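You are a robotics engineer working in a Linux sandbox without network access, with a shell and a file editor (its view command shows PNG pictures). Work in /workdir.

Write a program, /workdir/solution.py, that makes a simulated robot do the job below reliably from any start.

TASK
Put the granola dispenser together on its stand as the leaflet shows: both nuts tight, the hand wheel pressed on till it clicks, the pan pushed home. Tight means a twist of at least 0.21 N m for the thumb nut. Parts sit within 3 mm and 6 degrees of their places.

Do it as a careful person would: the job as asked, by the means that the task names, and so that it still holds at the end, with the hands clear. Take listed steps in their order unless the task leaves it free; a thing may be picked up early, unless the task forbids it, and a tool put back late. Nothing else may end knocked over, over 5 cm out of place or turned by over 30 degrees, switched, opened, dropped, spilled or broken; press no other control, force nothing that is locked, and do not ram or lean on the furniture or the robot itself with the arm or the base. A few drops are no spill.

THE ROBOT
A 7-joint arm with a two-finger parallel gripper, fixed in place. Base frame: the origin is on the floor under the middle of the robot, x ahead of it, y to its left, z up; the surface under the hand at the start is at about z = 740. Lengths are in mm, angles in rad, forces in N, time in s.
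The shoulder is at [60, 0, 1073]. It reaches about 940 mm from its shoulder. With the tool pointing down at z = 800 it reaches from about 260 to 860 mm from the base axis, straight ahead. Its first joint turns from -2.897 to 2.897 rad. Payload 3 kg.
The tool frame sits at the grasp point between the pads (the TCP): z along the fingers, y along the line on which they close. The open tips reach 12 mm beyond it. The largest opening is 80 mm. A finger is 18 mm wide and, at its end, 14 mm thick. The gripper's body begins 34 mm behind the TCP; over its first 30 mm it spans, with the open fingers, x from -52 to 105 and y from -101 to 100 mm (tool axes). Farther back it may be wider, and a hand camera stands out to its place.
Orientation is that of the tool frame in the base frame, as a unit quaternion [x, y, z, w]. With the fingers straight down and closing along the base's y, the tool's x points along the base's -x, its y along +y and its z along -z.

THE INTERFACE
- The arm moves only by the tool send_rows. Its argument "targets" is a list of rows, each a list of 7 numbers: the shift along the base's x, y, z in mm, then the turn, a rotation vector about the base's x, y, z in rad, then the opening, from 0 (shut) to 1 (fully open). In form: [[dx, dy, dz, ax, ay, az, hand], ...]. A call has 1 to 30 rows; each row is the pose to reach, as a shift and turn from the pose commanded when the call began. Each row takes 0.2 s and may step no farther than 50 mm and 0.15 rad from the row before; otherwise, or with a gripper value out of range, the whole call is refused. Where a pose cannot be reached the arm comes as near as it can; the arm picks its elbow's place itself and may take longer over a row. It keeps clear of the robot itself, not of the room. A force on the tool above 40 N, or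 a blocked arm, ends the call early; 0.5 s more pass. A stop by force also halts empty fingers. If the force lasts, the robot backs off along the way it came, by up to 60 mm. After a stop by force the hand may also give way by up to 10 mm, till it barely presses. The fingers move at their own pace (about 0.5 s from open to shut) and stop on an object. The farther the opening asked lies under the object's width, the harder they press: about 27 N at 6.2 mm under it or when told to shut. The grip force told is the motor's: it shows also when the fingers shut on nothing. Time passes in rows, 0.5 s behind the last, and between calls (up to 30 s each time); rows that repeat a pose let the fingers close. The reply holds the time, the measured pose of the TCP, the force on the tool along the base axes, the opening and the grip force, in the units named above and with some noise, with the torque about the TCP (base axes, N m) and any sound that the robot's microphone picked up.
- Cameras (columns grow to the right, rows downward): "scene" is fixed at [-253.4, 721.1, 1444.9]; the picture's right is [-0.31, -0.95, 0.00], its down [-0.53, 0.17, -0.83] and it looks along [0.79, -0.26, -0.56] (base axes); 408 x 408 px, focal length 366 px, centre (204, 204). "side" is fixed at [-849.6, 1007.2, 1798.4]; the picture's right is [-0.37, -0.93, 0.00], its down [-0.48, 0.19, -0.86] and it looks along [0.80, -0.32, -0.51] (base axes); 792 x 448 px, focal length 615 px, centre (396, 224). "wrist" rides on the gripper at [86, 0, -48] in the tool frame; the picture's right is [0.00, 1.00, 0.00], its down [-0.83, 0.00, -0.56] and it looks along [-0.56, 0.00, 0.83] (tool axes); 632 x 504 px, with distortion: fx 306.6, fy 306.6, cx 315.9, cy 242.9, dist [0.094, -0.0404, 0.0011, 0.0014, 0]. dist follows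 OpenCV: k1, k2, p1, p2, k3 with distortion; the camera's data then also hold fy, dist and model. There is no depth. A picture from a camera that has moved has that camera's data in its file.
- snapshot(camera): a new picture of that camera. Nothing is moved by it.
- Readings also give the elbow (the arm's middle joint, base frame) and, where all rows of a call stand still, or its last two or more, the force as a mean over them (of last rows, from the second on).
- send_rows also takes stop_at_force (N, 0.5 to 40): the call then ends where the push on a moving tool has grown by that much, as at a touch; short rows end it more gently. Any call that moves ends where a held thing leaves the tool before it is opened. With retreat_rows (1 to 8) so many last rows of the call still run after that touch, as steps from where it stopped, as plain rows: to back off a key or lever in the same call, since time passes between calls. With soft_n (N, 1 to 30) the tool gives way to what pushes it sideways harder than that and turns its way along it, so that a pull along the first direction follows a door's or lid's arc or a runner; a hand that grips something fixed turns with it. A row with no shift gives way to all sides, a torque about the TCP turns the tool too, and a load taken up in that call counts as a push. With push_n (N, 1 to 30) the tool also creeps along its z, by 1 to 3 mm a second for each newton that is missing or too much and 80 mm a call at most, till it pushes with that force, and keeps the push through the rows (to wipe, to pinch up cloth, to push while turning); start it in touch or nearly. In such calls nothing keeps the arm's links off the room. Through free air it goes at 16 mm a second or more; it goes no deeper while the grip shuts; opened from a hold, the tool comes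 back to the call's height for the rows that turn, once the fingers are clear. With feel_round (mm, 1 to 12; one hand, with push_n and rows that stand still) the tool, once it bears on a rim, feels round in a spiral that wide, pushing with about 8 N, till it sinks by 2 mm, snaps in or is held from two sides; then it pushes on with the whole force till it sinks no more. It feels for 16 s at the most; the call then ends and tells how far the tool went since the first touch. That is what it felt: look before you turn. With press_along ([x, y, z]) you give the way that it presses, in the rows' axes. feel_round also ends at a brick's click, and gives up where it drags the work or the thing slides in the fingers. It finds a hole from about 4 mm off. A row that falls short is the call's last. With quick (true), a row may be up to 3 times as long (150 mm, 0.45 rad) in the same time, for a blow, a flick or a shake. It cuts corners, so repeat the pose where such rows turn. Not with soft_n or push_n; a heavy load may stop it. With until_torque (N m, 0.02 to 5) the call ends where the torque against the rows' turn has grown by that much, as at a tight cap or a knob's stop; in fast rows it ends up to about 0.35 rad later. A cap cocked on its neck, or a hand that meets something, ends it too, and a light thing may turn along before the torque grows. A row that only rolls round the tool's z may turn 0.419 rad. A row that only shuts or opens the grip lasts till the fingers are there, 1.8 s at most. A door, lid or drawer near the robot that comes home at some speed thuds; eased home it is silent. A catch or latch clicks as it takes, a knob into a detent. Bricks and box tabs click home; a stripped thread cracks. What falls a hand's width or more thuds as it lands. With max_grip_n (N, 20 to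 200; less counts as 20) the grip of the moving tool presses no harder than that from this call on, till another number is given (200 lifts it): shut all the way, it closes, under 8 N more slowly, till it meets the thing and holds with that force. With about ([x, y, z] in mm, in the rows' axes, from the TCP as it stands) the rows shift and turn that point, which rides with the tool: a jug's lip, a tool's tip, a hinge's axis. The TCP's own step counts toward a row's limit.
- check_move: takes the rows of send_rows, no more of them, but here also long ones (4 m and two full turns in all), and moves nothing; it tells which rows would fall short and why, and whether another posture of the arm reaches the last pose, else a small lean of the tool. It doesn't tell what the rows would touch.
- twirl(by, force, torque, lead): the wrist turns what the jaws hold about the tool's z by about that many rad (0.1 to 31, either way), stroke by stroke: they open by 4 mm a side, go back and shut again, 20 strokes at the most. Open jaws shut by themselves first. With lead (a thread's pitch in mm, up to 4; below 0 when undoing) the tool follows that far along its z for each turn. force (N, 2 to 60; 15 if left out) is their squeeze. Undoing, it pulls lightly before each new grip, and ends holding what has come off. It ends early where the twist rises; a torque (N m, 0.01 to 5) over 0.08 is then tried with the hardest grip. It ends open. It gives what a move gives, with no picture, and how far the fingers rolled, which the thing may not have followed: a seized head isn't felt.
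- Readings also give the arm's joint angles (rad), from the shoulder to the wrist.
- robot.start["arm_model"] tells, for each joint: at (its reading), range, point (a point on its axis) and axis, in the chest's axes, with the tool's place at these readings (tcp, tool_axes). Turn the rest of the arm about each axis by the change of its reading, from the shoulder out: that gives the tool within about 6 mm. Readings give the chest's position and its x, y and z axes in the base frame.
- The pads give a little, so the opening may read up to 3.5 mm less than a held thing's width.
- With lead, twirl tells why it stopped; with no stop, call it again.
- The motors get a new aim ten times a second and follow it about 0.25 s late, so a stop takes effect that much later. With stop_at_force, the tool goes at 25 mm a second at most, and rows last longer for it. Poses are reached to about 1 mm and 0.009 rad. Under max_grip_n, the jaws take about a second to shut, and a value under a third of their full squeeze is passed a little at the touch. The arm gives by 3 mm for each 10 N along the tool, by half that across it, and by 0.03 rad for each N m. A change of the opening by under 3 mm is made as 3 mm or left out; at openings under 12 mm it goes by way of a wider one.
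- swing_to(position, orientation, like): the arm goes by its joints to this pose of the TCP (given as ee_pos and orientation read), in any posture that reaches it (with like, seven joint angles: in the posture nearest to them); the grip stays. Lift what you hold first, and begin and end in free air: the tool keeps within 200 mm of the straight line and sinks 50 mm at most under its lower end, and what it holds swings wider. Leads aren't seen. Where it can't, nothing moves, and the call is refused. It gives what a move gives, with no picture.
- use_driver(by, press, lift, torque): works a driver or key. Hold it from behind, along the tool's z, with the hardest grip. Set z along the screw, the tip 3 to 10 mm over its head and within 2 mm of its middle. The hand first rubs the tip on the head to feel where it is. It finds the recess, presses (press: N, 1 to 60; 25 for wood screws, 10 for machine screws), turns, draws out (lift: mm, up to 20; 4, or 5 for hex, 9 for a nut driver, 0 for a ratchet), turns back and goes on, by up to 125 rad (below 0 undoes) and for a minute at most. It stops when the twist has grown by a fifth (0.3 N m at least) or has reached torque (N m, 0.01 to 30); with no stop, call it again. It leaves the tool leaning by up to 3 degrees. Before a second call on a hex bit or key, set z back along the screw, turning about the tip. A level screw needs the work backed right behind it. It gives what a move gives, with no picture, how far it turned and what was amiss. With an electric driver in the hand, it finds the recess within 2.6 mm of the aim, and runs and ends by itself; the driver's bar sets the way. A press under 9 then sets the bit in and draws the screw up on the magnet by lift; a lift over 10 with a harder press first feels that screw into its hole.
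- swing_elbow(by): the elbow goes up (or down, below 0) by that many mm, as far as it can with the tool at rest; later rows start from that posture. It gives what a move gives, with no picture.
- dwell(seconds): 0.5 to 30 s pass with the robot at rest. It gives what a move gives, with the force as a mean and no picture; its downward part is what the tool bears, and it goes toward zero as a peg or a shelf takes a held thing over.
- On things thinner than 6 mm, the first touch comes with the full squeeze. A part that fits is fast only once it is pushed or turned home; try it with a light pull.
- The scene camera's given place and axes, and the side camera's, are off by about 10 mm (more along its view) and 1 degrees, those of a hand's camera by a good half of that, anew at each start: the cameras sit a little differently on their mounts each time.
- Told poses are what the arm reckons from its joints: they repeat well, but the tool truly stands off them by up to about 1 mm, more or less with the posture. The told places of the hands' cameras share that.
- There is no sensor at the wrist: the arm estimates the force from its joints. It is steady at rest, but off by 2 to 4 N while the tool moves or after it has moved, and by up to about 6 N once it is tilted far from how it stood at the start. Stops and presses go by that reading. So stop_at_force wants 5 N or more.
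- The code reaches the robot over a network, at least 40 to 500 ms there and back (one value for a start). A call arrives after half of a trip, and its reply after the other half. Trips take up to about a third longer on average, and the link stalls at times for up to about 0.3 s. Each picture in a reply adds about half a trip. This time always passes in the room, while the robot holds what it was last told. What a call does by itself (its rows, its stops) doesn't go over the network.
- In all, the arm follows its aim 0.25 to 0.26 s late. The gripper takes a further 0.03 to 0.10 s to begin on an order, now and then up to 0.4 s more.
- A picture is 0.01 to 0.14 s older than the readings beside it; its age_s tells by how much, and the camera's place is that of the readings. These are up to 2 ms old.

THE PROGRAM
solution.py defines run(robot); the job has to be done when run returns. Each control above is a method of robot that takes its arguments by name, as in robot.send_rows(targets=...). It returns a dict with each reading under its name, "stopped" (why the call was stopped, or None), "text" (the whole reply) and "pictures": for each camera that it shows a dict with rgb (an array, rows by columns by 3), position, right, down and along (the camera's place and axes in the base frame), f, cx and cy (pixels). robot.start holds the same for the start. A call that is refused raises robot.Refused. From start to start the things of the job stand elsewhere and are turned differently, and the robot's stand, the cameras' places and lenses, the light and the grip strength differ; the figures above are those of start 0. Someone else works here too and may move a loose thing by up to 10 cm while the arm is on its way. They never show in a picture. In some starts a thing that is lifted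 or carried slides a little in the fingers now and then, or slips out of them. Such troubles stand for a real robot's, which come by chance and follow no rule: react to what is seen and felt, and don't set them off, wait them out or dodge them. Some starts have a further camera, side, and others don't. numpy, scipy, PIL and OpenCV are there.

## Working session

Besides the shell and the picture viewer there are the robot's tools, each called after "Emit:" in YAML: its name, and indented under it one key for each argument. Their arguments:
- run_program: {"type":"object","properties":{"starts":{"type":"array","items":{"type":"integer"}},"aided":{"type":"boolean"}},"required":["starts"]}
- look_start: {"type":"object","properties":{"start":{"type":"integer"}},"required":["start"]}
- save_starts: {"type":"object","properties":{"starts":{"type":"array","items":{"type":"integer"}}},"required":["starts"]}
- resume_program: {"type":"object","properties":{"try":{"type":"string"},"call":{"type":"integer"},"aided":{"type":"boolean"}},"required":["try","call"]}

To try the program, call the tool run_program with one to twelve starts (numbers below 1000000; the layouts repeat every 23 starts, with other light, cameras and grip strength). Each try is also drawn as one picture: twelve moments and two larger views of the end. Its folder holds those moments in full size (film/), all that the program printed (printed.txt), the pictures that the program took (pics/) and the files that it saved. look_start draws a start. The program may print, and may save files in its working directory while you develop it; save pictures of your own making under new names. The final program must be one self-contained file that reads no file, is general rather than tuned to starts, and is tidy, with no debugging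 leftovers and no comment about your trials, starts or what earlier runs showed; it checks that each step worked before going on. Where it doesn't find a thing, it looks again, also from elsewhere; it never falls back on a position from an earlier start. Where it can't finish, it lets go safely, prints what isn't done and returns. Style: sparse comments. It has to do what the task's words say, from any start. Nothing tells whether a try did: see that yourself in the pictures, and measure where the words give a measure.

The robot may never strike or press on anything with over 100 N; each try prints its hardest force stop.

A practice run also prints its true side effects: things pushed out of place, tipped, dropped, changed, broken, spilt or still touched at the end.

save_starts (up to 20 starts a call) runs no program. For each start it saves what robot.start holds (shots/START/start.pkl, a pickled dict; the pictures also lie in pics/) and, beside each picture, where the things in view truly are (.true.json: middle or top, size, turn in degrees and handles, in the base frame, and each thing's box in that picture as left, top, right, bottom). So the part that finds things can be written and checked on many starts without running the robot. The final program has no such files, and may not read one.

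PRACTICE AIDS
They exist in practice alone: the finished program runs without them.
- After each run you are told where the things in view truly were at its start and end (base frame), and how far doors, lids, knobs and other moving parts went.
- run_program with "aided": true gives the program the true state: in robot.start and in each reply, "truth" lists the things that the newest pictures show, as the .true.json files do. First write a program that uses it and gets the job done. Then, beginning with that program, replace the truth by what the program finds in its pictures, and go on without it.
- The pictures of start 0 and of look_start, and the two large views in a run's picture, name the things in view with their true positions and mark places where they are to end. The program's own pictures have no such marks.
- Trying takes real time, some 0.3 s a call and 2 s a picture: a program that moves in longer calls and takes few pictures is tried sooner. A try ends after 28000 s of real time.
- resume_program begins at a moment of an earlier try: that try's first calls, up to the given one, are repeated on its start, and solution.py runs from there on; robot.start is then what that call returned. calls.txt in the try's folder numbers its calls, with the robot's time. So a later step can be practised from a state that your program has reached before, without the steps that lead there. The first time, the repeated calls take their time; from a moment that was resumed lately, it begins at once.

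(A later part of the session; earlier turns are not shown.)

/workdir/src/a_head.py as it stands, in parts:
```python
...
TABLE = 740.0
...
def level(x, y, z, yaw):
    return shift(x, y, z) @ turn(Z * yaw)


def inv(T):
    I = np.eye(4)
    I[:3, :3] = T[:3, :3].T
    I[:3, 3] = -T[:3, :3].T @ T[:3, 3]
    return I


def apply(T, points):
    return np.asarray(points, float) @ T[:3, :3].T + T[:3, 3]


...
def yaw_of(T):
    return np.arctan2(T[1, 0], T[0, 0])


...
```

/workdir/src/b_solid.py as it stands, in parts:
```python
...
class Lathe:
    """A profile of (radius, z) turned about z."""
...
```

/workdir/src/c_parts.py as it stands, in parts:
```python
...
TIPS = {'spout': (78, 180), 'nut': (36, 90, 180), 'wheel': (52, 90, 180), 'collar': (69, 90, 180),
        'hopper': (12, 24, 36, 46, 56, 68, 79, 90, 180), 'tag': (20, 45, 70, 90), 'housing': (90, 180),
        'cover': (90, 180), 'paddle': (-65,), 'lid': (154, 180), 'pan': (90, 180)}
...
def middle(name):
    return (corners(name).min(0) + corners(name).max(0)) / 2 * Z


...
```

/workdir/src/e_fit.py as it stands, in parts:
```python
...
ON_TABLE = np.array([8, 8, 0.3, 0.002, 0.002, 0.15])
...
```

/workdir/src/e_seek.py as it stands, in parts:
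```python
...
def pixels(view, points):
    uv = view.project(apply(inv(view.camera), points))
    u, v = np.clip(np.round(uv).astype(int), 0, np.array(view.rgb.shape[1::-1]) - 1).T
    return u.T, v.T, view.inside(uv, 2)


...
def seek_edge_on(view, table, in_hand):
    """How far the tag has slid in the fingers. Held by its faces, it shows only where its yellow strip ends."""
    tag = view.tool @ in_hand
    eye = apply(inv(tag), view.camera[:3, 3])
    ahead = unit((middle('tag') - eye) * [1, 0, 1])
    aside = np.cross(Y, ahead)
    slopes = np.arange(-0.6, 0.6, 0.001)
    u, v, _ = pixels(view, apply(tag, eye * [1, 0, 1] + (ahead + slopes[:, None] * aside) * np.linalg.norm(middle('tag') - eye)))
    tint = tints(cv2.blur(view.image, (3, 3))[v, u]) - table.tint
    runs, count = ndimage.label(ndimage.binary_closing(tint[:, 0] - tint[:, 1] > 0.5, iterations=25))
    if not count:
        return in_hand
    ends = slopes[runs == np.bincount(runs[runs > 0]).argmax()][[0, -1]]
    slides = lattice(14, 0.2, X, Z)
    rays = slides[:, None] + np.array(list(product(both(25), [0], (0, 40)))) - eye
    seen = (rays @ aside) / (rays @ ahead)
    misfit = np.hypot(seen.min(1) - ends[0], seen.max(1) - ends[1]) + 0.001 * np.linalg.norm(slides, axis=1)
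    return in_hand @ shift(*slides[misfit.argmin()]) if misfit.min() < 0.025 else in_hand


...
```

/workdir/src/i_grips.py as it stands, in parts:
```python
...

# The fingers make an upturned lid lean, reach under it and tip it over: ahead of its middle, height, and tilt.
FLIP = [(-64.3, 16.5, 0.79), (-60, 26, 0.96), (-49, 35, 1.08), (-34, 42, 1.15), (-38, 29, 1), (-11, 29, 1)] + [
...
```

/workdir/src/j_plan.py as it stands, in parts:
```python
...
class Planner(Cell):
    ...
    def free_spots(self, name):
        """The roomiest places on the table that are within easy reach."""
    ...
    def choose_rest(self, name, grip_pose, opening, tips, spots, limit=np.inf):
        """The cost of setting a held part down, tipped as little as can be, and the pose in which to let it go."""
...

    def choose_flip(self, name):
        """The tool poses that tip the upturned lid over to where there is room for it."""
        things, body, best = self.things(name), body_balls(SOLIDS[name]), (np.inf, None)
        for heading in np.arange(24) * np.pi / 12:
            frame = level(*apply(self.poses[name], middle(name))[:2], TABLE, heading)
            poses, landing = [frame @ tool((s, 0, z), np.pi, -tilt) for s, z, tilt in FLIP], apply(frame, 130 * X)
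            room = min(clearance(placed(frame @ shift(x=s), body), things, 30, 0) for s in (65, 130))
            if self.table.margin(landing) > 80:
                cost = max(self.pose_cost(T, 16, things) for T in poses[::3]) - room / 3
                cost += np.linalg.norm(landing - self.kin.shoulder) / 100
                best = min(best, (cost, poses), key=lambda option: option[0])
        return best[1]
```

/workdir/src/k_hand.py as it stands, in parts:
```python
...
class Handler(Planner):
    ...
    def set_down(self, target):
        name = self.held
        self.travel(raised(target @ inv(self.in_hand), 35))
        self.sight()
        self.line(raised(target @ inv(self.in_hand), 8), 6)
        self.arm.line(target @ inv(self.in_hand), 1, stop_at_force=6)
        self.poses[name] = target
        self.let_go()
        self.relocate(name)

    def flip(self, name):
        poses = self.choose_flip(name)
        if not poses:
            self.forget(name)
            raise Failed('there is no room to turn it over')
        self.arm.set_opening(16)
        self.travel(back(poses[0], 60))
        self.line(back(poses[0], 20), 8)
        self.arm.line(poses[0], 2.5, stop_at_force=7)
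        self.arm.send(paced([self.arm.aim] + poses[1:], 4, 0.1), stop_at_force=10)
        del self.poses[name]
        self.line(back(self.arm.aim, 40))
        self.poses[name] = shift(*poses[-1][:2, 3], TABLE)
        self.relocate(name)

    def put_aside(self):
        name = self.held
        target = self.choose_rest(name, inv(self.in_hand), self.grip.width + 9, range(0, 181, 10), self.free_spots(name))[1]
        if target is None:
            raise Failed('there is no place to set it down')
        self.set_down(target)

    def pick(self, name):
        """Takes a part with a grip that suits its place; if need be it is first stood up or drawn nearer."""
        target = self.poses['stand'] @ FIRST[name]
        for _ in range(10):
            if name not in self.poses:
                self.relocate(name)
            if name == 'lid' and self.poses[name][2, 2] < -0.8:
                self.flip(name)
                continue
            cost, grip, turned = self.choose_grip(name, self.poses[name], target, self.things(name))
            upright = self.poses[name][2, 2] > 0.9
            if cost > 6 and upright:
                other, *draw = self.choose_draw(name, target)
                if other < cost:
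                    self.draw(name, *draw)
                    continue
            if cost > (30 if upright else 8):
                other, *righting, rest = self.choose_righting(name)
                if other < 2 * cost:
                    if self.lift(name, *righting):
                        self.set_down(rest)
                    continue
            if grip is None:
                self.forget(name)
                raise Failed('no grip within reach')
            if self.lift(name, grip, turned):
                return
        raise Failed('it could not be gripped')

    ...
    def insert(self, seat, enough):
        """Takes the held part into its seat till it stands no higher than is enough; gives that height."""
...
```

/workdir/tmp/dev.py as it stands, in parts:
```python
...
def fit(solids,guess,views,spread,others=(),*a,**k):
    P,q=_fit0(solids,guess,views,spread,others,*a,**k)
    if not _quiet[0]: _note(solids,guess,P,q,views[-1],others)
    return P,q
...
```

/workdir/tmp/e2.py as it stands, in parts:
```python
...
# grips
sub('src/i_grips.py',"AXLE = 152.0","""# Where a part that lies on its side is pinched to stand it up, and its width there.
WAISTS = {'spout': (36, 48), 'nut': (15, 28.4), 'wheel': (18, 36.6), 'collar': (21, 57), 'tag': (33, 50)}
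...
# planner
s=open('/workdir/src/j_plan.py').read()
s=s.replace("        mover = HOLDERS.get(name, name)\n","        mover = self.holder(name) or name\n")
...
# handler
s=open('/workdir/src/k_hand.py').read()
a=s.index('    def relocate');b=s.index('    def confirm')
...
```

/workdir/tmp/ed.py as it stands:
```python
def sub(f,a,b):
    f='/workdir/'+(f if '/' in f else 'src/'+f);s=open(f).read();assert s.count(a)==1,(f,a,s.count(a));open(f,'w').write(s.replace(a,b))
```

```bash
cd /workdir; python3 - <<'EOF'
import re
def cut(f,a,b):
    s=open(f).read();i=s.index(a);j=s.index(b,i) if b else len(s);open(f,'w').write(s[:i]+s[j:] if b else s[:i].rstrip('\n')+'\n')
cut('src/i_grips.py','# The fingers make an upturned','AXLE = ')
cut('src/j_plan.py','    def choose_flip',None)
cut('src/k_hand.py','    def flip(','    def put_aside')
cut('src/k_hand.py',"            if name == 'lid' and","            cost, grip, turned = self.choose_grip")
EOF
cat src/[a-z]_*.py > /tmp/clean.py; awk 'length>120{print FILENAME": "FNR": "length": "$0}' src/*.py; python3 -m pyflakes /tmp/clean.py 2>&1 | head; python3 - <<'EOF'
import ast,re,collections
s=open('/tmp/clean.py').read();t=ast.parse(s)
words=collections.Counter(re.findall(r'\w+',s))
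for n in ast.walk(t):
    if isinstance(n,(ast.FunctionDef,ast.ClassDef)) and words[n.name]<2: print('unused def',n.name)
    if isinstance(n,ast.Name) and isinstance(n.ctx,ast.Store) and words[n.id]<2: print('unused',n.id)
    if isinstance(n,ast.Attribute) and isinstance(n.ctx,ast.Store) and words[n.attr]<2: print('unused attr',n.attr)
    if isinstance(n,ast.FunctionDef):
        used={x.id for x in ast.walk(n) if isinstance(x,ast.Name) and isinstance(x.ctx,ast.Load)}
        for a in n.args.args:
            if a.arg not in used and a.arg!='self': print('unused arg',n.name,a.arg)
        for x in ast.walk(n):
            if isinstance(x,ast.Name) and isinstance(x.ctx,ast.Store) and x.id not in used and x.id!='_': print('unused local',n.name,x.id)
print(len(s.splitlines()))
EOF
```

```text
src/c_parts.py: 63: 125:     'wheel': [Lathe([(0, 0), (10.9, 0), (10.9, 9.5), (18.3, 9.5), (18.3, 21), (16.4, 23.5), (3, 25.2), (0, 25.5)], 'black')],
src/e_seek.py: 164: 121:     ways = [(0, X)] + [(tip, X) for tip in TIPS.get(name, ()) * fallen] + [(90, Y)] * (fallen and name in ('tag', 'pan'))
src/e_seek.py: 195: 129:     u, v, _ = pixels(view, apply(tag, eye * [1, 0, 1] + (ahead + slopes[:, None] * aside) * np.linalg.norm(middle('tag') - eye)))
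src/h_cell.py: 205: 124:         stand = fit(solids, level(*stand[:2, 3] + error[:2], TABLE, yaw_of(stand)), views, ON_TABLE * [1, 1, 0.05, 1, 1, 1],
src/k_hand.py: 79: 124:         target = self.choose_rest(name, inv(self.in_hand), self.grip.width + 9, range(0, 181, 10), self.free_spots(name))[1]
python3.13: No module named pyflakes
unused arg edges eye
unused arg edges eye
2023
```

```bash
cd /workdir; python3 - <<'EOF'
import sys; sys.path.insert(0,'tmp')
from ed import sub
sub('c_parts.py',"""[Lathe([(0, 0), (10.9, 0), (10.9, 9.5), (18.3, 9.5), (18.3, 21), (16.4, 23.5), (3, 25.2), (0, 25.5)], 'black')],""",
"""[Lathe([(0, 0), (10.9, 0), (10.9, 9.5), (18.3, 9.5), (18.3, 21), (16.4, 23.5), (3, 25.2), (0, 25.5)],
                    'black')],""")
sub('e_seek.py',"""    ways = [(0, X)] + [(tip, X) for tip in TIPS.get(name, ()) * fallen] + [(90, Y)] * (fallen and name in ('tag', 'pan'))
    rests = []
""","""    ways, rests = [(0, X)], []
    if fallen:
        ways += [(tip, X) for tip in TIPS[name]] + [(90, Y)] * (name in ('tag', 'pan'))
""")
sub('e_seek.py',"""    slopes = np.arange(-0.6, 0.6, 0.001)
    u, v, _ = pixels(view, apply(tag, eye * [1, 0, 1] + (ahead + slopes[:, None] * aside) * np.linalg.norm(middle('tag') - eye)))
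""","""    slopes = np.arange(-0.6, 0.6, 0.001)
    fan = (ahead + slopes[:, None] * aside) * np.linalg.norm(middle('tag') - eye)
    u, v, _ = pixels(view, apply(tag, eye * [1, 0, 1] + fan))
""")
sub('h_cell.py',"""        stand = fit(solids, level(*stand[:2, 3] + error[:2], TABLE, yaw_of(stand)), views, ON_TABLE * [1, 1, 0.05, 1, 1, 1],
                    reaches=(12, 9, 6, 4, 3, 2, 2), play=np.array([6, 6, 6, 0.012, 0.012, 0.012]))[0]
""","""        guess = level(*stand[:2, 3] + error[:2], TABLE, yaw_of(stand))
        stand = fit(solids, guess, views, ON_TABLE * [1, 1, 0.05, 1, 1, 1], reaches=(12, 9, 6, 4, 3, 2, 2),
                    play=np.array([6, 6, 6, 0.012, 0.012, 0.012]))[0]
""")
sub('k_hand.py',"""        name = self.held
        target = self.choose_rest(name, inv(self.in_hand), self.grip.width + 9, range(0, 181, 10), self.free_spots(name))[1]
""","""        spots = self.free_spots(self.held)
        target = self.choose_rest(self.held, inv(self.in_hand), self.grip.width + 9, range(0, 181, 10), spots)[1]
""")
EOF
grep -n "rests_of(" src/*.py; grep -h -A12 Traceback runs/02[5-8]_*/log.txt runs/030_*/log.txt | grep -E "^[A-Za-z_.]*(Error|Failed|Lost|Slipped)" | sort | uniq -c; for d in runs/02[568]_* runs/030_*; do tail -1 $d/printed.txt; done | cut -c1-70 | sort | uniq -c
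```

```text
src/e_seek.py:162:def rests_of(name, fallen=False):
src/h_cell.py:270:        pose, mark = seek(what, views, others, self.table, places, rests_of(what, fallen))
src/h_cell.py:295:        return self.study(name, centre, [foot @ T for T in rests_of(kind(name), True)])
     22 done
      9 done []
      2 failed ['paddle'] Failed('it was not found')
      1 failed ['pan'] Failed('no free way')
      2 failed ['right nut'] Failed('no grip within reach')
      1 failed ['wheel'] Lost('it was not found')
      1 failed [] Failed('no free way')
```

```bash
cd /workdir; cat src/[a-z]_*.py > solution.py; python3 -m py_compile solution.py && python3 -c "import solution" && awk 'length>120' solution.py | wc -l; grep -n "open(\|pickle\|truth" solution.py; cp solution.py tmp/final1.py
```

```text
0
```

Emit:
run_program:
  starts: [100,101,102,103,104,105,106,107,108,109,110,111]

```text
start 100: the program ran to its end; ended at 1118 s after 474 calls; force stops 0; side effects: none; picture: runs/036_start100/film.png
truly, at the start (base frame, mm): steel spout middle [447.0, 386.0, 760.0], turned -16.0 degrees; wheel housing middle [296.0, 446.0, 762.0], turned -16.0 degrees; housing cover middle [415.0, 638.0, 760.0], turned -47.0 degrees; paddle wheel middle [485.0, 542.0, 761.0], turned -41.0 degrees; sealing collar middle [610.0, 203.0, 751.0], turned -46.0 degrees; clear hopper middle [775.0, 291.0, 799.0], turned -49.0 degrees; hopper lid middle [905.0, 205.0, 756.0], turned -71.0 degrees; spill pan middle [491.0, 702.0, 748.0], turned 39.0 degrees; granola name tag middle [640.0, 616.0, 764.0], turned -32.0 degrees; thumb nut middle [709.0, 99.0, 747.0], turned -41.0 degrees; thumb nut middle [783.0, 74.0, 747.0], turned -37.0 degrees; black hand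 wheel middle [692.0, 174.0, 753.0], turned -73.0 degrees
truly, at the end (base frame, mm): steel spout middle [640.0, 400.0, 847.0], turned -60.0 degrees; wheel housing middle [640.0, 401.0, 877.0], turned -45.0 degrees; housing cover middle [640.0, 400.0, 919.0], turned -45.0 degrees; paddle wheel middle [634.0, 394.0, 892.0], turned -44.0 degrees; sealing collar middle [641.0, 400.0, 937.0], turned -33.0 degrees; clear hopper middle [640.0, 401.0, 984.0], turned -32.0 degrees; hopper lid middle [639.0, 401.0, 1048.0], turned -63.0 degrees; spill pan middle [634.0, 395.0, 756.0], turned -45.0 degrees; granola name tag middle [533.0, 419.0, 772.0], turned -44.0 degrees; thumb nut middle [595.0, 445.0, 915.0], turned 116.0 degrees; thumb nut middle [685.0, 354.0, 915.0], turned 132.0 degrees; black hand wheel middle [607.0, 366.0, 892.0], turned -44.0 degrees
The dispenser is put together.

start 101: the program ran to its end; ended at 1313 s after 533 calls; force stops 0; side effects: none; picture: runs/036_start101/film.png
truly, at the start (base frame, mm): steel spout middle [448.0, 372.0, 760.0], turned -42.0 degrees; wheel housing middle [288.0, 529.0, 762.0], turned -17.0 degrees; housing cover middle [366.0, 655.0, 760.0], turned -40.0 degrees; paddle wheel middle [505.0, 549.0, 761.0], turned -22.0 degrees; sealing collar middle [564.0, 239.0, 751.0], turned -38.0 degrees; clear hopper middle [820.0, 316.0, 799.0], turned -48.0 degrees; hopper lid middle [896.0, 177.0, 756.0], turned -50.0 degrees; spill pan middle [477.0, 718.0, 748.0], turned 53.0 degrees; granola name tag middle [562.0, 617.0, 764.0], turned -53.0 degrees; thumb nut middle [769.0, 87.0, 747.0], turned -61.0 degrees; thumb nut middle [714.0, 53.0, 747.0], turned -51.0 degrees; black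 hand wheel middle [660.0, 175.0, 753.0], turned -32.0 degrees
truly, at the end (base frame, mm): steel spout middle [640.0, 399.0, 847.0], turned -88.0 degrees; wheel housing middle [640.0, 400.0, 877.0], turned -45.0 degrees; housing cover middle [640.0, 399.0, 919.0], turned -45.0 degrees; paddle wheel middle [633.0, 393.0, 892.0], turned -45.0 degrees; sealing collar middle [640.0, 399.0, 937.0], turned -38.0 degrees; clear hopper middle [640.0, 400.0, 984.0], turned -125.0 degrees; hopper lid middle [640.0, 400.0, 1048.0], turned -36.0 degrees; spill pan middle [634.0, 394.0, 756.0], turned -45.0 degrees; granola name tag middle [533.0, 418.0, 772.0], turned -45.0 degrees; thumb nut middle [595.0, 445.0, 915.0], turned -119.0 degrees; thumb nut middle [685.0, 354.0, 915.0], turned 128.0 degrees; black hand wheel middle [605.0, 366.0, 892.0], turned -45.0 degrees
The dispenser is put together.

start 102: the program ran to its end; ended at 925 s after 443 calls; force stops 0; side effects: none; picture: runs/036_start102/film.png
truly, at the start (base frame, mm): steel spout middle [430.0, 314.0, 760.0], turned -54.0 degrees; wheel housing middle [339.0, 548.0, 762.0], turned -30.0 degrees; housing cover middle [374.0, 675.0, 760.0], turned -48.0 degrees; paddle wheel middle [536.0, 543.0, 761.0], turned -39.0 degrees; sealing collar middle [566.0, 258.0, 751.0], turned -75.0 degrees; clear hopper middle [769.0, 290.0, 799.0], turned -43.0 degrees; hopper lid middle [917.0, 231.0, 756.0], turned -55.0 degrees; spill pan middle [475.0, 714.0, 748.0], turned 47.0 degrees; granola name tag middle [651.0, 596.0, 764.0], turned -55.0 degrees; thumb nut middle [773.0, 89.0, 747.0], turned -22.0 degrees; thumb nut middle [844.0, 104.0, 747.0], turned -18.0 degrees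; black hand wheel middle [619.0, 151.0, 753.0], turned -11.0 degrees
truly, at the end (base frame, mm): steel spout middle [640.0, 400.0, 847.0], turned -99.0 degrees; wheel housing middle [641.0, 399.0, 877.0], turned -45.0 degrees; housing cover middle [639.0, 400.0, 919.0], turned -45.0 degrees; paddle wheel middle [634.0, 392.0, 892.0], turned -44.0 degrees; sealing collar middle [640.0, 399.0, 937.0], turned -74.0 degrees; clear hopper middle [640.0, 398.0, 984.0], turned -28.0 degrees; hopper lid middle [640.0, 398.0, 1048.0], turned 64.0 degrees; spill pan middle [634.0, 394.0, 756.0], turned -45.0 degrees; granola name tag middle [532.0, 419.0, 772.0], turned -45.0 degrees; thumb nut middle [685.0, 354.0, 915.0], turned 151.0 degrees; thumb nut middle [595.0, 445.0, 915.0], turned 136.0 degrees; black hand wheel middle [607.0, 364.0, 892.0], turned -44.0 degrees
The dispenser is put together.

start 103: the program ran to its end; ended at 951 s after 406 calls; force stops 0; side effects: none; picture: runs/036_start103/film.png
truly, at the start (base frame, mm): steel spout middle [489.0, 355.0, 760.0], turned -46.0 degrees; wheel housing middle [288.0, 571.0, 762.0], turned -68.0 degrees; housing cover middle [386.0, 659.0, 760.0], turned -47.0 degrees; paddle wheel middle [497.0, 534.0, 761.0], turned -7.0 degrees; sealing collar middle [657.0, 239.0, 751.0], turned -70.0 degrees; clear hopper middle [784.0, 285.0, 799.0], turned -38.0 degrees; hopper lid middle [875.0, 186.0, 756.0], turned -45.0 degrees; spill pan middle [477.0, 705.0, 748.0], turned 47.0 degrees; granola name tag middle [574.0, 591.0, 764.0], turned -26.0 degrees; thumb nut middle [814.0, 103.0, 747.0], turned -55.0 degrees; thumb nut middle [830.0, 46.0, 747.0], turned -38.0 degrees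; black hand wheel middle [686.0, 151.0, 753.0], turned -73.0 degrees
truly, at the end (base frame, mm): steel spout middle [640.0, 399.0, 847.0], turned -91.0 degrees; wheel housing middle [640.0, 399.0, 877.0], turned -44.0 degrees; housing cover middle [640.0, 400.0, 919.0], turned -45.0 degrees; paddle wheel middle [634.0, 393.0, 892.0], turned -44.0 degrees; sealing collar middle [641.0, 400.0, 937.0], turned -85.0 degrees; clear hopper middle [641.0, 399.0, 984.0], turned -15.0 degrees; hopper lid middle [641.0, 399.0, 1048.0], turned -30.0 degrees; spill pan middle [634.0, 394.0, 756.0], turned -45.0 degrees; granola name tag middle [533.0, 419.0, 772.0], turned -45.0 degrees; thumb nut middle [595.0, 445.0, 915.0], turned 99.0 degrees; thumb nut middle [685.0, 354.0, 915.0], turned 134.0 degrees; black hand wheel middle [607.0, 365.0, 892.0], turned -44.0 degrees
The dispenser is put together.

start 104: the program ran to its end; ended at 974 s after 440 calls; force stops 0; side effects: none; picture: runs/036_start104/film.png
truly, at the start (base frame, mm): steel spout middle [485.0, 331.0, 760.0], turned -68.0 degrees; wheel housing middle [340.0, 546.0, 762.0], turned -70.0 degrees; housing cover middle [379.0, 663.0, 760.0], turned -46.0 degrees; paddle wheel middle [504.0, 554.0, 761.0], turned -62.0 degrees; sealing collar middle [598.0, 181.0, 751.0], turned -35.0 degrees; clear hopper middle [830.0, 313.0, 799.0], turned -46.0 degrees; hopper lid middle [898.0, 174.0, 756.0], turned -46.0 degrees; spill pan middle [464.0, 724.0, 748.0], turned 51.0 degrees; granola name tag middle [560.0, 623.0, 764.0], turned -55.0 degrees; thumb nut middle [802.0, 117.0, 747.0], turned -38.0 degrees; thumb nut middle [736.0, 59.0, 747.0], turned -23.0 degrees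; black hand wheel middle [643.0, 113.0, 753.0], turned -35.0 degrees
truly, at the end (base frame, mm): steel spout middle [640.0, 399.0, 847.0], turned -113.0 degrees; wheel housing middle [639.0, 400.0, 877.0], turned -45.0 degrees; housing cover middle [639.0, 399.0, 919.0], turned -45.0 degrees; paddle wheel middle [633.0, 394.0, 892.0], turned -44.0 degrees; sealing collar middle [639.0, 400.0, 937.0], turned -20.0 degrees; clear hopper middle [639.0, 401.0, 984.0], turned 45.0 degrees; hopper lid middle [638.0, 400.0, 1048.0], turned -31.0 degrees; spill pan middle [634.0, 394.0, 756.0], turned -45.0 degrees; granola name tag middle [533.0, 419.0, 772.0], turned -46.0 degrees; thumb nut middle [595.0, 445.0, 915.0], turned 116.0 degrees; thumb nut middle [685.0, 354.0, 915.0], turned 147.0 degrees; black hand wheel middle [605.0, 366.0, 892.0], turned -44.0 degrees
The dispenser is put together.

start 105: the program ran to its end; ended at 872 s after 445 calls; force stops 0; side effects: none; picture: runs/036_start105/film.png
truly, at the start (base frame, mm): steel spout middle [433.0, 350.0, 760.0], turned -29.0 degrees; wheel housing middle [333.0, 460.0, 762.0], turned -48.0 degrees; housing cover middle [348.0, 620.0, 760.0], turned -15.0 degrees; paddle wheel middle [512.0, 543.0, 761.0], turned -48.0 degrees; sealing collar middle [573.0, 260.0, 751.0], turned -8.0 degrees; clear hopper middle [804.0, 310.0, 799.0], turned -41.0 degrees; hopper lid middle [886.0, 158.0, 756.0], turned -38.0 degrees; spill pan middle [492.0, 683.0, 748.0], turned 46.0 degrees; granola name tag middle [625.0, 604.0, 764.0], turned -22.0 degrees; thumb nut middle [773.0, 86.0, 747.0], turned -34.0 degrees; thumb nut middle [702.0, 51.0, 747.0], turned -24.0 degrees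; black hand wheel middle [639.0, 105.0, 753.0], turned -68.0 degrees
truly, at the end (base frame, mm): steel spout middle [640.0, 400.0, 847.0], turned -73.0 degrees; wheel housing middle [640.0, 400.0, 877.0], turned -45.0 degrees; housing cover middle [640.0, 399.0, 919.0], turned -45.0 degrees; paddle wheel middle [634.0, 393.0, 892.0], turned -43.0 degrees; sealing collar middle [641.0, 400.0, 937.0], turned -8.0 degrees; clear hopper middle [641.0, 400.0, 984.0], turned 0.0 degrees; hopper lid middle [641.0, 399.0, 1048.0], turned -22.0 degrees; spill pan middle [634.0, 394.0, 756.0], turned -45.0 degrees; granola name tag middle [534.0, 418.0, 772.0], turned -45.0 degrees; thumb nut middle [595.0, 445.0, 915.0], turned 128.0 degrees; thumb nut middle [685.0, 354.0, 915.0], turned 146.0 degrees; black hand wheel middle [607.0, 365.0, 892.0], turned -43.0 degrees
The dispenser is put together.

start 106: the program ran to its end; ended at 920 s after 447 calls; force stops 0; side effects: none; picture: runs/036_start106/film.png
truly, at the start (base frame, mm): steel spout middle [446.0, 388.0, 760.0], turned -78.0 degrees; wheel housing middle [305.0, 462.0, 762.0], turned -21.0 degrees; housing cover middle [339.0, 610.0, 760.0], turned -23.0 degrees; paddle wheel middle [491.0, 550.0, 761.0], turned -38.0 degrees; sealing collar middle [532.0, 221.0, 751.0], turned -40.0 degrees; clear hopper middle [783.0, 263.0, 799.0], turned -44.0 degrees; hopper lid middle [898.0, 185.0, 756.0], turned -34.0 degrees; spill pan middle [493.0, 707.0, 748.0], turned 43.0 degrees; granola name tag middle [604.0, 603.0, 764.0], turned -72.0 degrees; thumb nut middle [778.0, 95.0, 747.0], turned -45.0 degrees; thumb nut middle [784.0, 23.0, 747.0], turned -44.0 degrees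; black hand wheel middle [651.0, 142.0, 753.0], turned -50.0 degrees
truly, at the end (base frame, mm): steel spout middle [640.0, 400.0, 847.0], turned -122.0 degrees; wheel housing middle [640.0, 400.0, 877.0], turned -45.0 degrees; housing cover middle [639.0, 400.0, 919.0], turned -44.0 degrees; paddle wheel middle [633.0, 394.0, 892.0], turned -45.0 degrees; sealing collar middle [641.0, 400.0, 937.0], turned -41.0 degrees; clear hopper middle [641.0, 401.0, 984.0], turned -31.0 degrees; hopper lid middle [640.0, 400.0, 1048.0], turned -19.0 degrees; spill pan middle [634.0, 394.0, 756.0], turned -45.0 degrees; granola name tag middle [534.0, 419.0, 772.0], turned -45.0 degrees; thumb nut middle [595.0, 445.0, 915.0], turned 95.0 degrees; thumb nut middle [685.0, 354.0, 915.0], turned 130.0 degrees; black hand wheel middle [606.0, 366.0, 892.0], turned -45.0 degrees
The dispenser is put together.

start 107: the program ran to its end; ended at 983 s after 438 calls; force stops 0; side effects: none; picture: runs/036_start107/film.png
truly, at the start (base frame, mm): steel spout middle [445.0, 429.0, 760.0], turned -45.0 degrees; wheel housing middle [325.0, 531.0, 762.0], turned -70.0 degrees; housing cover middle [385.0, 650.0, 760.0], turned -54.0 degrees; paddle wheel middle [509.0, 535.0, 761.0], turned -36.0 degrees; sealing collar middle [563.0, 167.0, 751.0], turned -22.0 degrees; clear hopper middle [795.0, 288.0, 799.0], turned -53.0 degrees; hopper lid middle [902.0, 192.0, 756.0], turned -26.0 degrees; spill pan middle [478.0, 708.0, 748.0], turned 44.0 degrees; granola name tag middle [569.0, 635.0, 764.0], turned -23.0 degrees; thumb nut middle [698.0, 86.0, 747.0], turned -57.0 degrees; thumb nut middle [769.0, -17.0, 747.0], turned -11.0 degrees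; black hand wheel middle [643.0, 124.0, 753.0], turned -58.0 degrees
truly, at the end (base frame, mm): steel spout middle [640.0, 400.0, 847.0], turned -90.0 degrees; wheel housing middle [640.0, 400.0, 877.0], turned -45.0 degrees; housing cover middle [641.0, 399.0, 919.0], turned -46.0 degrees; paddle wheel middle [634.0, 394.0, 892.0], turned -45.0 degrees; sealing collar middle [641.0, 400.0, 937.0], turned -7.0 degrees; clear hopper middle [641.0, 400.0, 984.0], turned -32.0 degrees; hopper lid middle [640.0, 400.0, 1048.0], turned -18.0 degrees; spill pan middle [635.0, 393.0, 756.0], turned -45.0 degrees; granola name tag middle [533.0, 420.0, 772.0], turned -45.0 degrees; thumb nut middle [595.0, 445.0, 915.0], turned 96.0 degrees; thumb nut middle [685.0, 354.0, 915.0], turned 160.0 degrees; black hand wheel middle [606.0, 366.0, 892.0], turned -45.0 degrees
The dispenser is put together.

start 108: the program ran to its end; ended at 2431 s after 301 calls; force stops 0; side effects: none; picture: runs/036_start108/film.png
truly, at the start (base frame, mm): steel spout middle [411.0, 429.0, 760.0], turned -75.0 degrees; wheel housing middle [243.0, 614.0, 762.0], turned -21.0 degrees; housing cover middle [323.0, 699.0, 760.0], turned -46.0 degrees; paddle wheel middle [451.0, 616.0, 761.0], turned -62.0 degrees; sealing collar middle [454.0, 282.0, 751.0], turned -62.0 degrees; clear hopper middle [744.0, 372.0, 799.0], turned -39.0 degrees; hopper lid middle [867.0, 300.0, 756.0], turned -47.0 degrees; spill pan middle [424.0, 752.0, 748.0], turned 45.0 degrees; granola name tag middle [568.0, 663.0, 764.0], turned -55.0 degrees; thumb nut middle [747.0, 191.0, 747.0], turned -41.0 degrees; thumb nut middle [686.0, 122.0, 747.0], turned -36.0 degrees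; black hand wheel middle [691.0, 272.0, 753.0], turned -39.0 degrees
truly, at the end (base frame, mm): steel spout middle [569.0, 470.0, 847.0], turned -120.0 degrees; wheel housing middle [243.0, 614.0, 762.0], turned -21.0 degrees; housing cover middle [323.0, 699.0, 760.0], turned -46.0 degrees; paddle wheel middle [451.0, 616.0, 761.0], turned -62.0 degrees; sealing collar middle [454.0, 282.0, 751.0], turned -62.0 degrees; clear hopper middle [744.0, 372.0, 799.0], turned -39.0 degrees; hopper lid middle [867.0, 300.0, 756.0], turned -47.0 degrees; spill pan middle [424.0, 752.0, 748.0], turned 45.0 degrees; granola name tag middle [568.0, 663.0, 764.0], turned -55.0 degrees; thumb nut middle [747.0, 191.0, 747.0], turned -41.0 degrees; thumb nut middle [686.0, 122.0, 747.0], turned -36.0 degrees; black hand wheel middle [691.0, 272.0, 753.0], turned -39.0 degrees
truly, parts that move: corn flakes knob turns from 0 (shut) to 360 (open) degrees: 0 at the start, 0 to 0 on the way, 0 at the end
Stopped: it was not found.
Not done: housing, paddle, cover, left nut, right nut, wheel, collar, hopper, lid, pan, tag.

start 109: the program ran to its end; ended at 811 s after 289 calls; force stops 0; side effects: granola nut1 on the floor; picture: runs/036_start109/film.png
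truly, at the start (base frame, mm): steel spout middle [407.0, 356.0, 760.0], turned -40.0 degrees; wheel housing middle [332.0, 565.0, 762.0], turned -29.0 degrees; housing cover middle [396.0, 654.0, 760.0], turned -48.0 degrees; paddle wheel middle [523.0, 547.0, 761.0], turned -54.0 degrees; sealing collar middle [594.0, 175.0, 751.0], turned -60.0 degrees; clear hopper middle [776.0, 294.0, 799.0], turned -47.0 degrees; hopper lid middle [915.0, 203.0, 756.0], turned -56.0 degrees; spill pan middle [460.0, 739.0, 748.0], turned 44.0 degrees; granola name tag middle [636.0, 601.0, 764.0], turned -52.0 degrees; thumb nut middle [712.0, 48.0, 747.0], turned -57.0 degrees; thumb nut middle [772.0, 7.0, 747.0], turned -53.0 degrees; black hand wheel middle [692.0, 238.0, 753.0], turned -32.0 degrees
truly, at the end (base frame, mm): steel spout middle [640.0, 400.0, 847.0], turned -85.0 degrees; wheel housing middle [640.0, 400.0, 877.0], turned -45.0 degrees; housing cover middle [640.0, 401.0, 919.0], turned -45.0 degrees; paddle wheel middle [632.0, 392.0, 892.0], turned -45.0 degrees; sealing collar middle [594.0, 175.0, 751.0], turned -60.0 degrees; clear hopper middle [776.0, 294.0, 799.0], turned -47.0 degrees; hopper lid middle [915.0, 203.0, 756.0], turned -56.0 degrees; spill pan middle [460.0, 739.0, 748.0], turned 44.0 degrees; granola name tag middle [636.0, 601.0, 764.0], turned -52.0 degrees; thumb nut middle [682.0, -253.0, 7.0], turned 55.0 degrees; thumb nut middle [772.0, 7.0, 747.0], turned -53.0 degrees; black hand wheel middle [692.0, 238.0, 753.0], turned -32.0 degrees
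Stopped: no grip within reach.
Not done: left nut, right nut, wheel, collar, hopper, lid, pan, tag.

start 110: the program ran to its end; ended at 997 s after 427 calls; force stops 0; side effects: none; picture: runs/036_start110/film.png
truly, at the start (base frame, mm): steel spout middle [429.0, 296.0, 760.0], turned -77.0 degrees; wheel housing middle [288.0, 439.0, 762.0], turned -8.0 degrees; housing cover middle [372.0, 592.0, 760.0], turned -71.0 degrees; paddle wheel middle [520.0, 552.0, 761.0], turned -39.0 degrees; sealing collar middle [658.0, 237.0, 751.0], turned -68.0 degrees; clear hopper middle [789.0, 280.0, 799.0], turned -39.0 degrees; hopper lid middle [888.0, 166.0, 756.0], turned -48.0 degrees; spill pan middle [460.0, 721.0, 748.0], turned 44.0 degrees; granola name tag middle [591.0, 611.0, 764.0], turned -64.0 degrees; thumb nut middle [794.0, 105.0, 747.0], turned -49.0 degrees; thumb nut middle [752.0, 55.0, 747.0], turned -9.0 degrees; black hand wheel middle [759.0, 160.0, 753.0], turned -43.0 degrees
truly, at the end (base frame, mm): steel spout middle [640.0, 400.0, 847.0], turned -122.0 degrees; wheel housing middle [640.0, 400.0, 877.0], turned -45.0 degrees; housing cover middle [639.0, 400.0, 919.0], turned -45.0 degrees; paddle wheel middle [634.0, 393.0, 892.0], turned -45.0 degrees; sealing collar middle [640.0, 400.0, 937.0], turned -84.0 degrees; clear hopper middle [640.0, 400.0, 984.0], turned -15.0 degrees; hopper lid middle [641.0, 400.0, 1048.0], turned -35.0 degrees; spill pan middle [635.0, 393.0, 756.0], turned -45.0 degrees; granola name tag middle [533.0, 418.0, 772.0], turned -45.0 degrees; thumb nut middle [685.0, 354.0, 915.0], turned 98.0 degrees; thumb nut middle [595.0, 445.0, 915.0], turned 165.0 degrees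; black hand wheel middle [607.0, 365.0, 892.0], turned -45.0 degrees
The dispenser is put together.

start 111: the program ran to its end; ended at 865 s after 433 calls; force stops 0; side effects: none; picture: runs/036_start111/film.png
truly, at the start (base frame, mm): steel spout middle [400.0, 351.0, 760.0], turned -51.0 degrees; wheel housing middle [301.0, 500.0, 762.0], turned -39.0 degrees; housing cover middle [327.0, 602.0, 760.0], turned -49.0 degrees; paddle wheel middle [523.0, 537.0, 761.0], turned -56.0 degrees; sealing collar middle [616.0, 189.0, 751.0], turned -57.0 degrees; clear hopper middle [792.0, 287.0, 799.0], turned -61.0 degrees; hopper lid middle [901.0, 176.0, 756.0], turned -44.0 degrees; spill pan middle [503.0, 686.0, 748.0], turned 40.0 degrees; granola name tag middle [624.0, 574.0, 764.0], turned -43.0 degrees; thumb nut middle [794.0, 89.0, 747.0], turned -53.0 degrees; thumb nut middle [737.0, 37.0, 747.0], turned -69.0 degrees; black hand wheel middle [678.0, 104.0, 753.0], turned -13.0 degrees; card block middle [624.0, 574.0, 747.0], turned -43.0 degrees
truly, at the end (base frame, mm): steel spout middle [640.0, 400.0, 847.0], turned -96.0 degrees; wheel housing middle [640.0, 399.0, 877.0], turned -45.0 degrees; housing cover middle [639.0, 400.0, 919.0], turned -45.0 degrees; paddle wheel middle [633.0, 393.0, 892.0], turned -44.0 degrees; sealing collar middle [640.0, 399.0, 937.0], turned -45.0 degrees; clear hopper middle [641.0, 399.0, 984.0], turned -29.0 degrees; hopper lid middle [641.0, 399.0, 1048.0], turned -30.0 degrees; spill pan middle [634.0, 394.0, 756.0], turned -45.0 degrees; granola name tag middle [533.0, 419.0, 772.0], turned -45.0 degrees; thumb nut middle [595.0, 445.0, 915.0], turned 116.0 degrees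; thumb nut middle [685.0, 354.0, 915.0], turned 98.0 degrees; black hand wheel middle [606.0, 365.0, 892.0], turned -44.0 degrees
The dispenser is put together.
```

View /workdir/runs/036_start108/film.png

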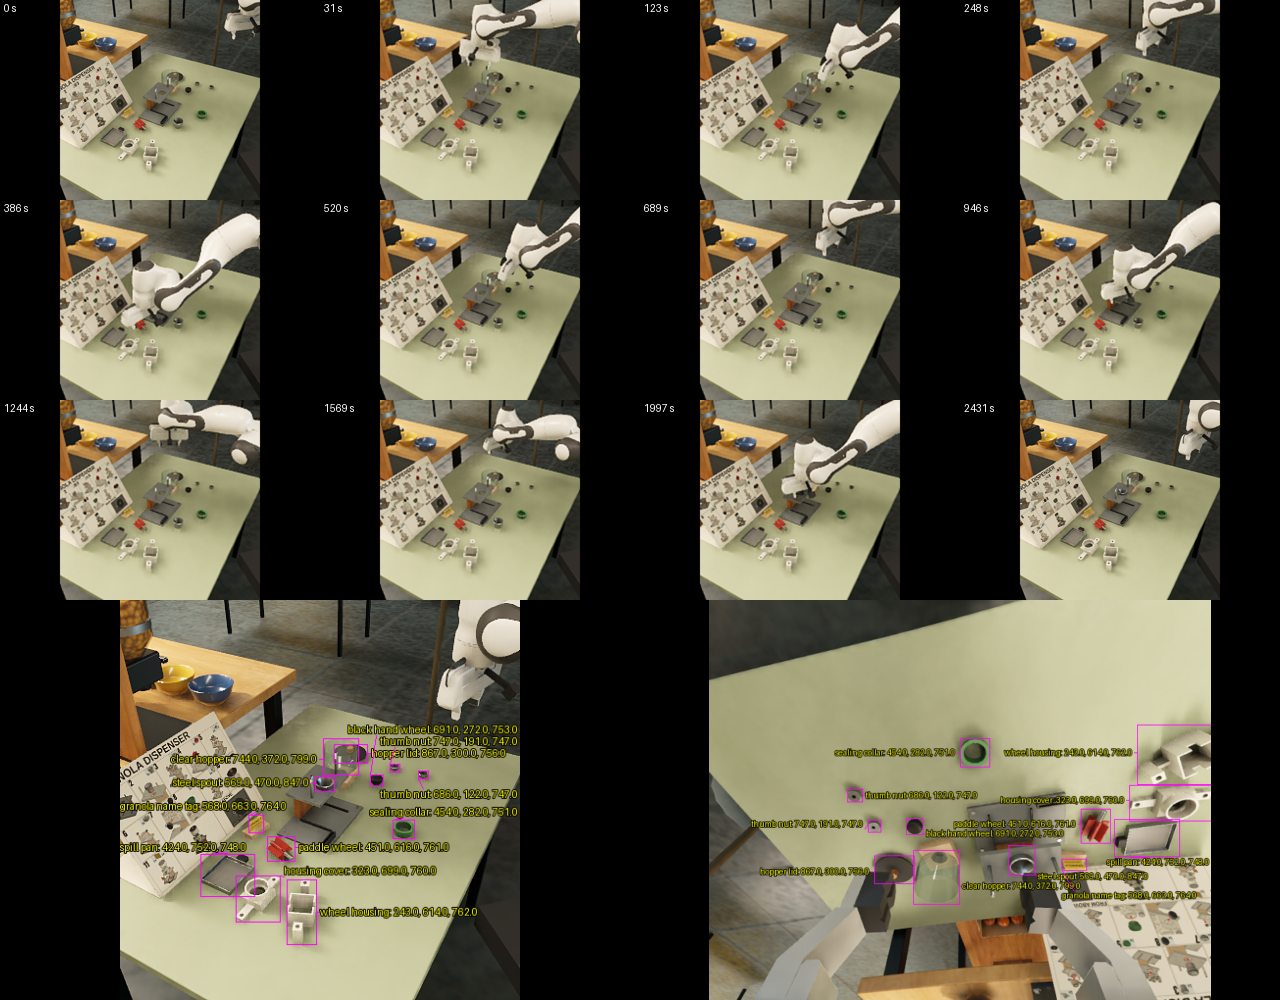

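View /workdir/runs/036_start109/film.png

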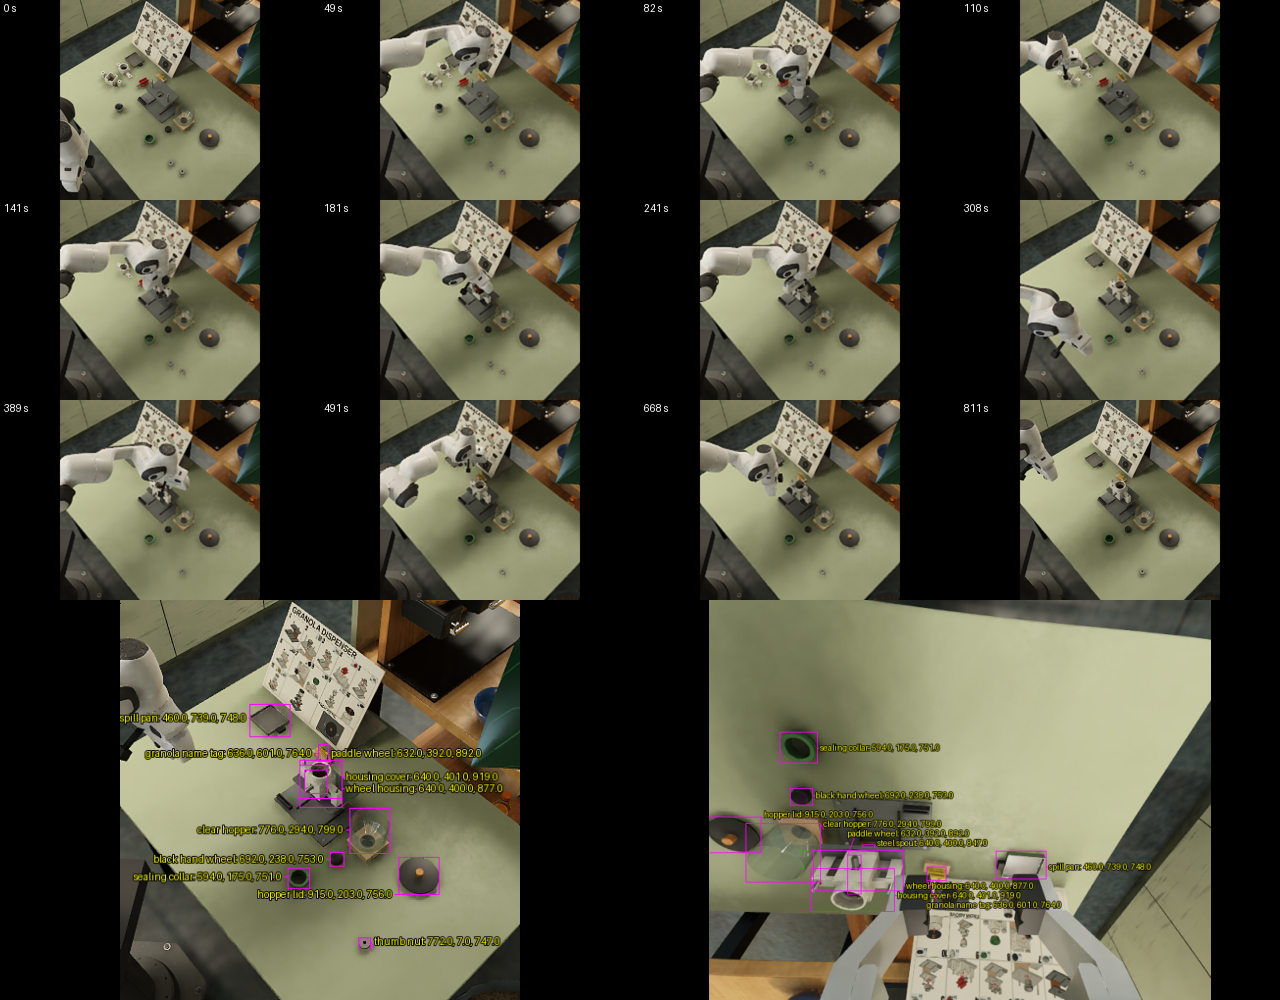

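```bash
cd /workdir; ls runs/036_start108/pics | head -20; ls runs/036_start108/pics | wc -l; grep -n snapshot runs/036_start108/calls.txt | head -40 | tr '\n' ';'; cat tmp/cases.py | head -60; ls shots | tr '\n' ' '; ls tmp
```

```text
000_scene.json
000_scene.png
000_side.json
000_side.png
000_wrist.json
000_wrist.png
002_wrist.json
002_wrist.png
004_wrist.json
004_wrist.png
008_wrist.json
008_wrist.png
011_wrist.json
011_wrist.png
013_wrist.json
013_wrist.png
016_wrist.json
016_wrist.png
020_wrist.json
020_wrist.png
276
2:2 1.7 s snapshot;4:4 4.4 s snapshot;7:7 8.7 s snapshot;9:9 17.5 s snapshot;11:11 21.4 s snapshot;13:13 25.4 s snapshot;16:16 31.2 s snapshot;18:18 64.6 s snapshot;20:20 67.4 s snapshot;23:23 71.5 s snapshot;25:25 94.5 s snapshot;27:27 123.5 s snapshot;29:29 155.5 s snapshot;31:31 186.6 s snapshot;34:34 223.0 s snapshot;36:36 225.3 s snapshot;38:38 227.5 s snapshot;40:40 248.6 s snapshot;42:42 251.6 s snapshot;45:45 256.1 s snapshot;47:47 289.8 s snapshot;49:49 293.7 s snapshot;51:51 327.8 s snapshot;53:53 331.7 s snapshot;55:55 347.6 s snapshot;57:57 351.5 s snapshot;59:59 386.4 s snapshot;61:61 390.3 s snapshot;63:63 424.9 s snapshot;65:65 428.8 s snapshot;67:67 448.3 s snapshot;69:69 451.0 s snapshot;72:72 455.4 s snapshot;74:74 486.5 s snapshot;76:76 520.6 s snapshot;78:78 553.3 s snapshot;80:80 557.2 s snapshot;82:82 589.9 s snapshot;84:84 620.6 s snapshot;87:87 655.1 s snapshot;exec(open('/workdir/tmp/st.py').read())
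def studies(d,name):
    """(fit numbers, pose, mark) of each study of a part"""
    F=pickle.load(open(d+'/fits.pkl','rb'));out=[];cur=None
    import re
    for l in open(d+'/log.txt'):
        if l.startswith('study ') and '->' not in l: cur=[] if l.split()[-1]==name else None
        elif l.startswith('    fit') and cur is not None: cur.append(F[int(re.match(r'\s*fit(\d+)',l)[1])])
        elif l.startswith('study ->'):
            if cur: out.append(cur)
            cur=None
    return out
def show(d,name,c,k=1.6,w=350,h=280,lines=False):
    return [crop(lv(d,f[1]),apply(f[3],middle(name)),k,w,h,[(SOLIDS[name],f[3])]*lines,gamma=.8) for f in c]
0 1 10 11 12 13 14 15 16 17 18 19 2 20 21 22 23 24 25 3 4 5 6 7 8 9 _r.py
_x.py
a.png
b.png
brief.sh
c1.py
c2.py
c3.py
c4.py
c5.py
c6.py
c7.py
c8.py
cal.pkl
cal2.py
cases.py
col.pkl
dev.py
dim.py
dim2.py
drops.py
e1.py
e2.py
e3.py
e4.py
e5.py
ed.py
final1.py
g1.py
g2.py
g3.py
i_grips_face.py
ih.py
lib0.py
m1.py
m2.py
m_scene.png
m_side.png
m_wrist.png
measure.py
mid.sh
mk.sh
models_p.py
mont.py
n1.py
nut.py
nut2.py
off.py
p1.py
p10.py
p11.py
p12.py
p13.py
p14.py
p15.py
p16.py
p17.py
p18.py
p19.py
p2.py
p20.py
p21.py
p22.py
p23.py
p24.py
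p25.py
p26.py
p27.py
p28.py
p29.py
p3.py
p30.py
p4.py
p5.py
p6.py
p7.py
p8.py
p9.py
r1.pkl
r2.pkl
rs.sh
run1.py
run2.py
run3.py
run4.py
run5.py
run_fine.py
run_survey.py
sheet.py
show.py
src_bak1
src_bak2
src_bak3
src_bak4
st.py
state.json
t1.py
tab.py
tri.py
v1.py
worlds.pkl
zoom.py
```

```bash
cd /workdir; cat tmp/st.py; cat tmp/run_survey.py; cat runs/036_start108/pics/002_wrist.json | head -c 700; python3 - <<'EOF'
import cv2,glob,numpy as np
fs=sorted(glob.glob('runs/036_start108/pics/*_wrist.png'))[1:5]
ims=[cv2.imread(f) for f in fs];print(fs)
cv2.imwrite('tmp/a.png',np.vstack([np.hstack(ims[:2]),np.hstack(ims[2:])]))
EOF
```

```text
exec(open('/workdir/tmp/off.py').read())
import types
six=lambda T:' '.join(f'{v:.1f}' for v in T[:3,3])+' / '+' '.join(f'{v:.1f}' for v in np.degrees(rotvec(T)))
tl=lambda g:g and f't{np.degrees(np.arcsin(-g.pose[2,0])):.0f}/a{np.degrees(gap(g.pose,g.entry)[1]):.0f}'
def state(path):
    d=pickle.load(open(path,'rb'));j=Job.__new__(Job);a=j.arm=Arm.__new__(Arm)
    a.kin=j.kin=Kinematics.__new__(Kinematics);a.kin.__dict__=d['kin'];a.mount=d['mount'];a.told_mount=d['told'];a.aim=a.pose=d['pose'];a.opening=40;a.joints=j.kin.solve(a.pose)
    j.poses,j.mounted=d['poses'],d['mounted'];j.held=j.in_hand=None;j.clues={};j.balked=[]
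    j.table=Tabletop.__new__(Tabletop);j.table.__dict__=d['table'];return j
def lv(d,n):
    v=View.__new__(View);v.__dict__=pickle.load(open(f'{d}/v{n:03d}.pkl','rb'));v.image=v.rgb.astype(np.float32);v.maps={};return v
def pic(f):
    p=json.load(open(f));p['rgb']=cv2.imread(f[:-4]+'png')[...,::-1].copy();return p
def views_of(d,j,first=1,last=8,opening=80):
    out=[]
    for f in sorted(glob.glob(d+'/pics/*wrist.json'))[first:last]:
        p=pic(f);T=camera_pose(p)@inv(j.arm.told_mount);out.append(View(p,T,T@j.arm.mount,opening))
    return out
def crop(v,P,k,w,h,things=(),gamma=.6,step=4):
    c=v.project(apply(inv(v.camera),P));M=np.array([[-k,0,w/2+k*c[0]],[0,-k,h/2+k*c[1]]])
    im=cv2.warpAffine(((v.rgb[...,::-1]/255.)**gamma*255).astype(np.uint8),M,(w,h),flags=cv2.INTER_CUBIC)
    for s,T in things:
        for u in outline(s,T,v,v.camera,[],step)[1]@M[:,:2].T+M[:,2]: cv2.circle(im,tuple(u.round().astype(int).tolist()),1,(255,0,255),-1)
    return im
def sheet(ims,cols):
    ims=list(ims)
    while len(ims)%cols: ims.append(ims[0]*0)
    cv2.imwrite('/workdir/tmp/a.png',np.vstack([np.hstack(ims[i:i+cols]) for i in range(0,len(ims),cols)]))

def run(robot):
    import pickle
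    a=Arm(robot);K=a.kin
    p=robot.start['pictures']['scene'];h=p['position']+p['along']*(740-p['position'][2])/p['along'][2]
    az=K.azimuth(h);out=[]
    for d in (0,-0.45,0.45):
        T=tool(K.around(az+d,500,1090),az+d,-0.15);q=K.solve(T)
        ok=a.send(paced([K.forward(a.joints+(q-a.joints)*k)[0] for k in np.linspace(0,1,20)],40,0.13)+[T])
        print(ok,gap(a.pose,T),(a.joints-q).round(2),a.reply['time'])
        a.take_posture(q)
        print('  ',gap(a.pose,T),(a.joints-q).round(2),a.reply['time'])
        a.settle(T);print('  ',gap(a.pose,T),a.reply['time'])
        r=robot.snapshot(camera='wrist');out.append((r['pictures']['wrist'],r.get('truth')))
    pickle.dump((out,a.mount),open('survey.pkl','wb'))
{"position": [468.3, 74.1, 1155.3], "right": [-0.1801, 0.9836, -0.0], "down": [0.8144, 0.1491, 0.5608], "along": [0.5517, 0.1009, -0.8279], "f": 306.6, "cx": 315.9, "cy": 242.9, "fy": 306.6, "dist": [0.094, -0.0404, 0.0011, 0.0014, 0], "model": "radial", "age_s": 0.079}['runs/036_start108/pics/002_wrist.png', 'runs/036_start108/pics/004_wrist.png', 'runs/036_start108/pics/008_wrist.png', 'runs/036_start108/pics/011_wrist.png']
```

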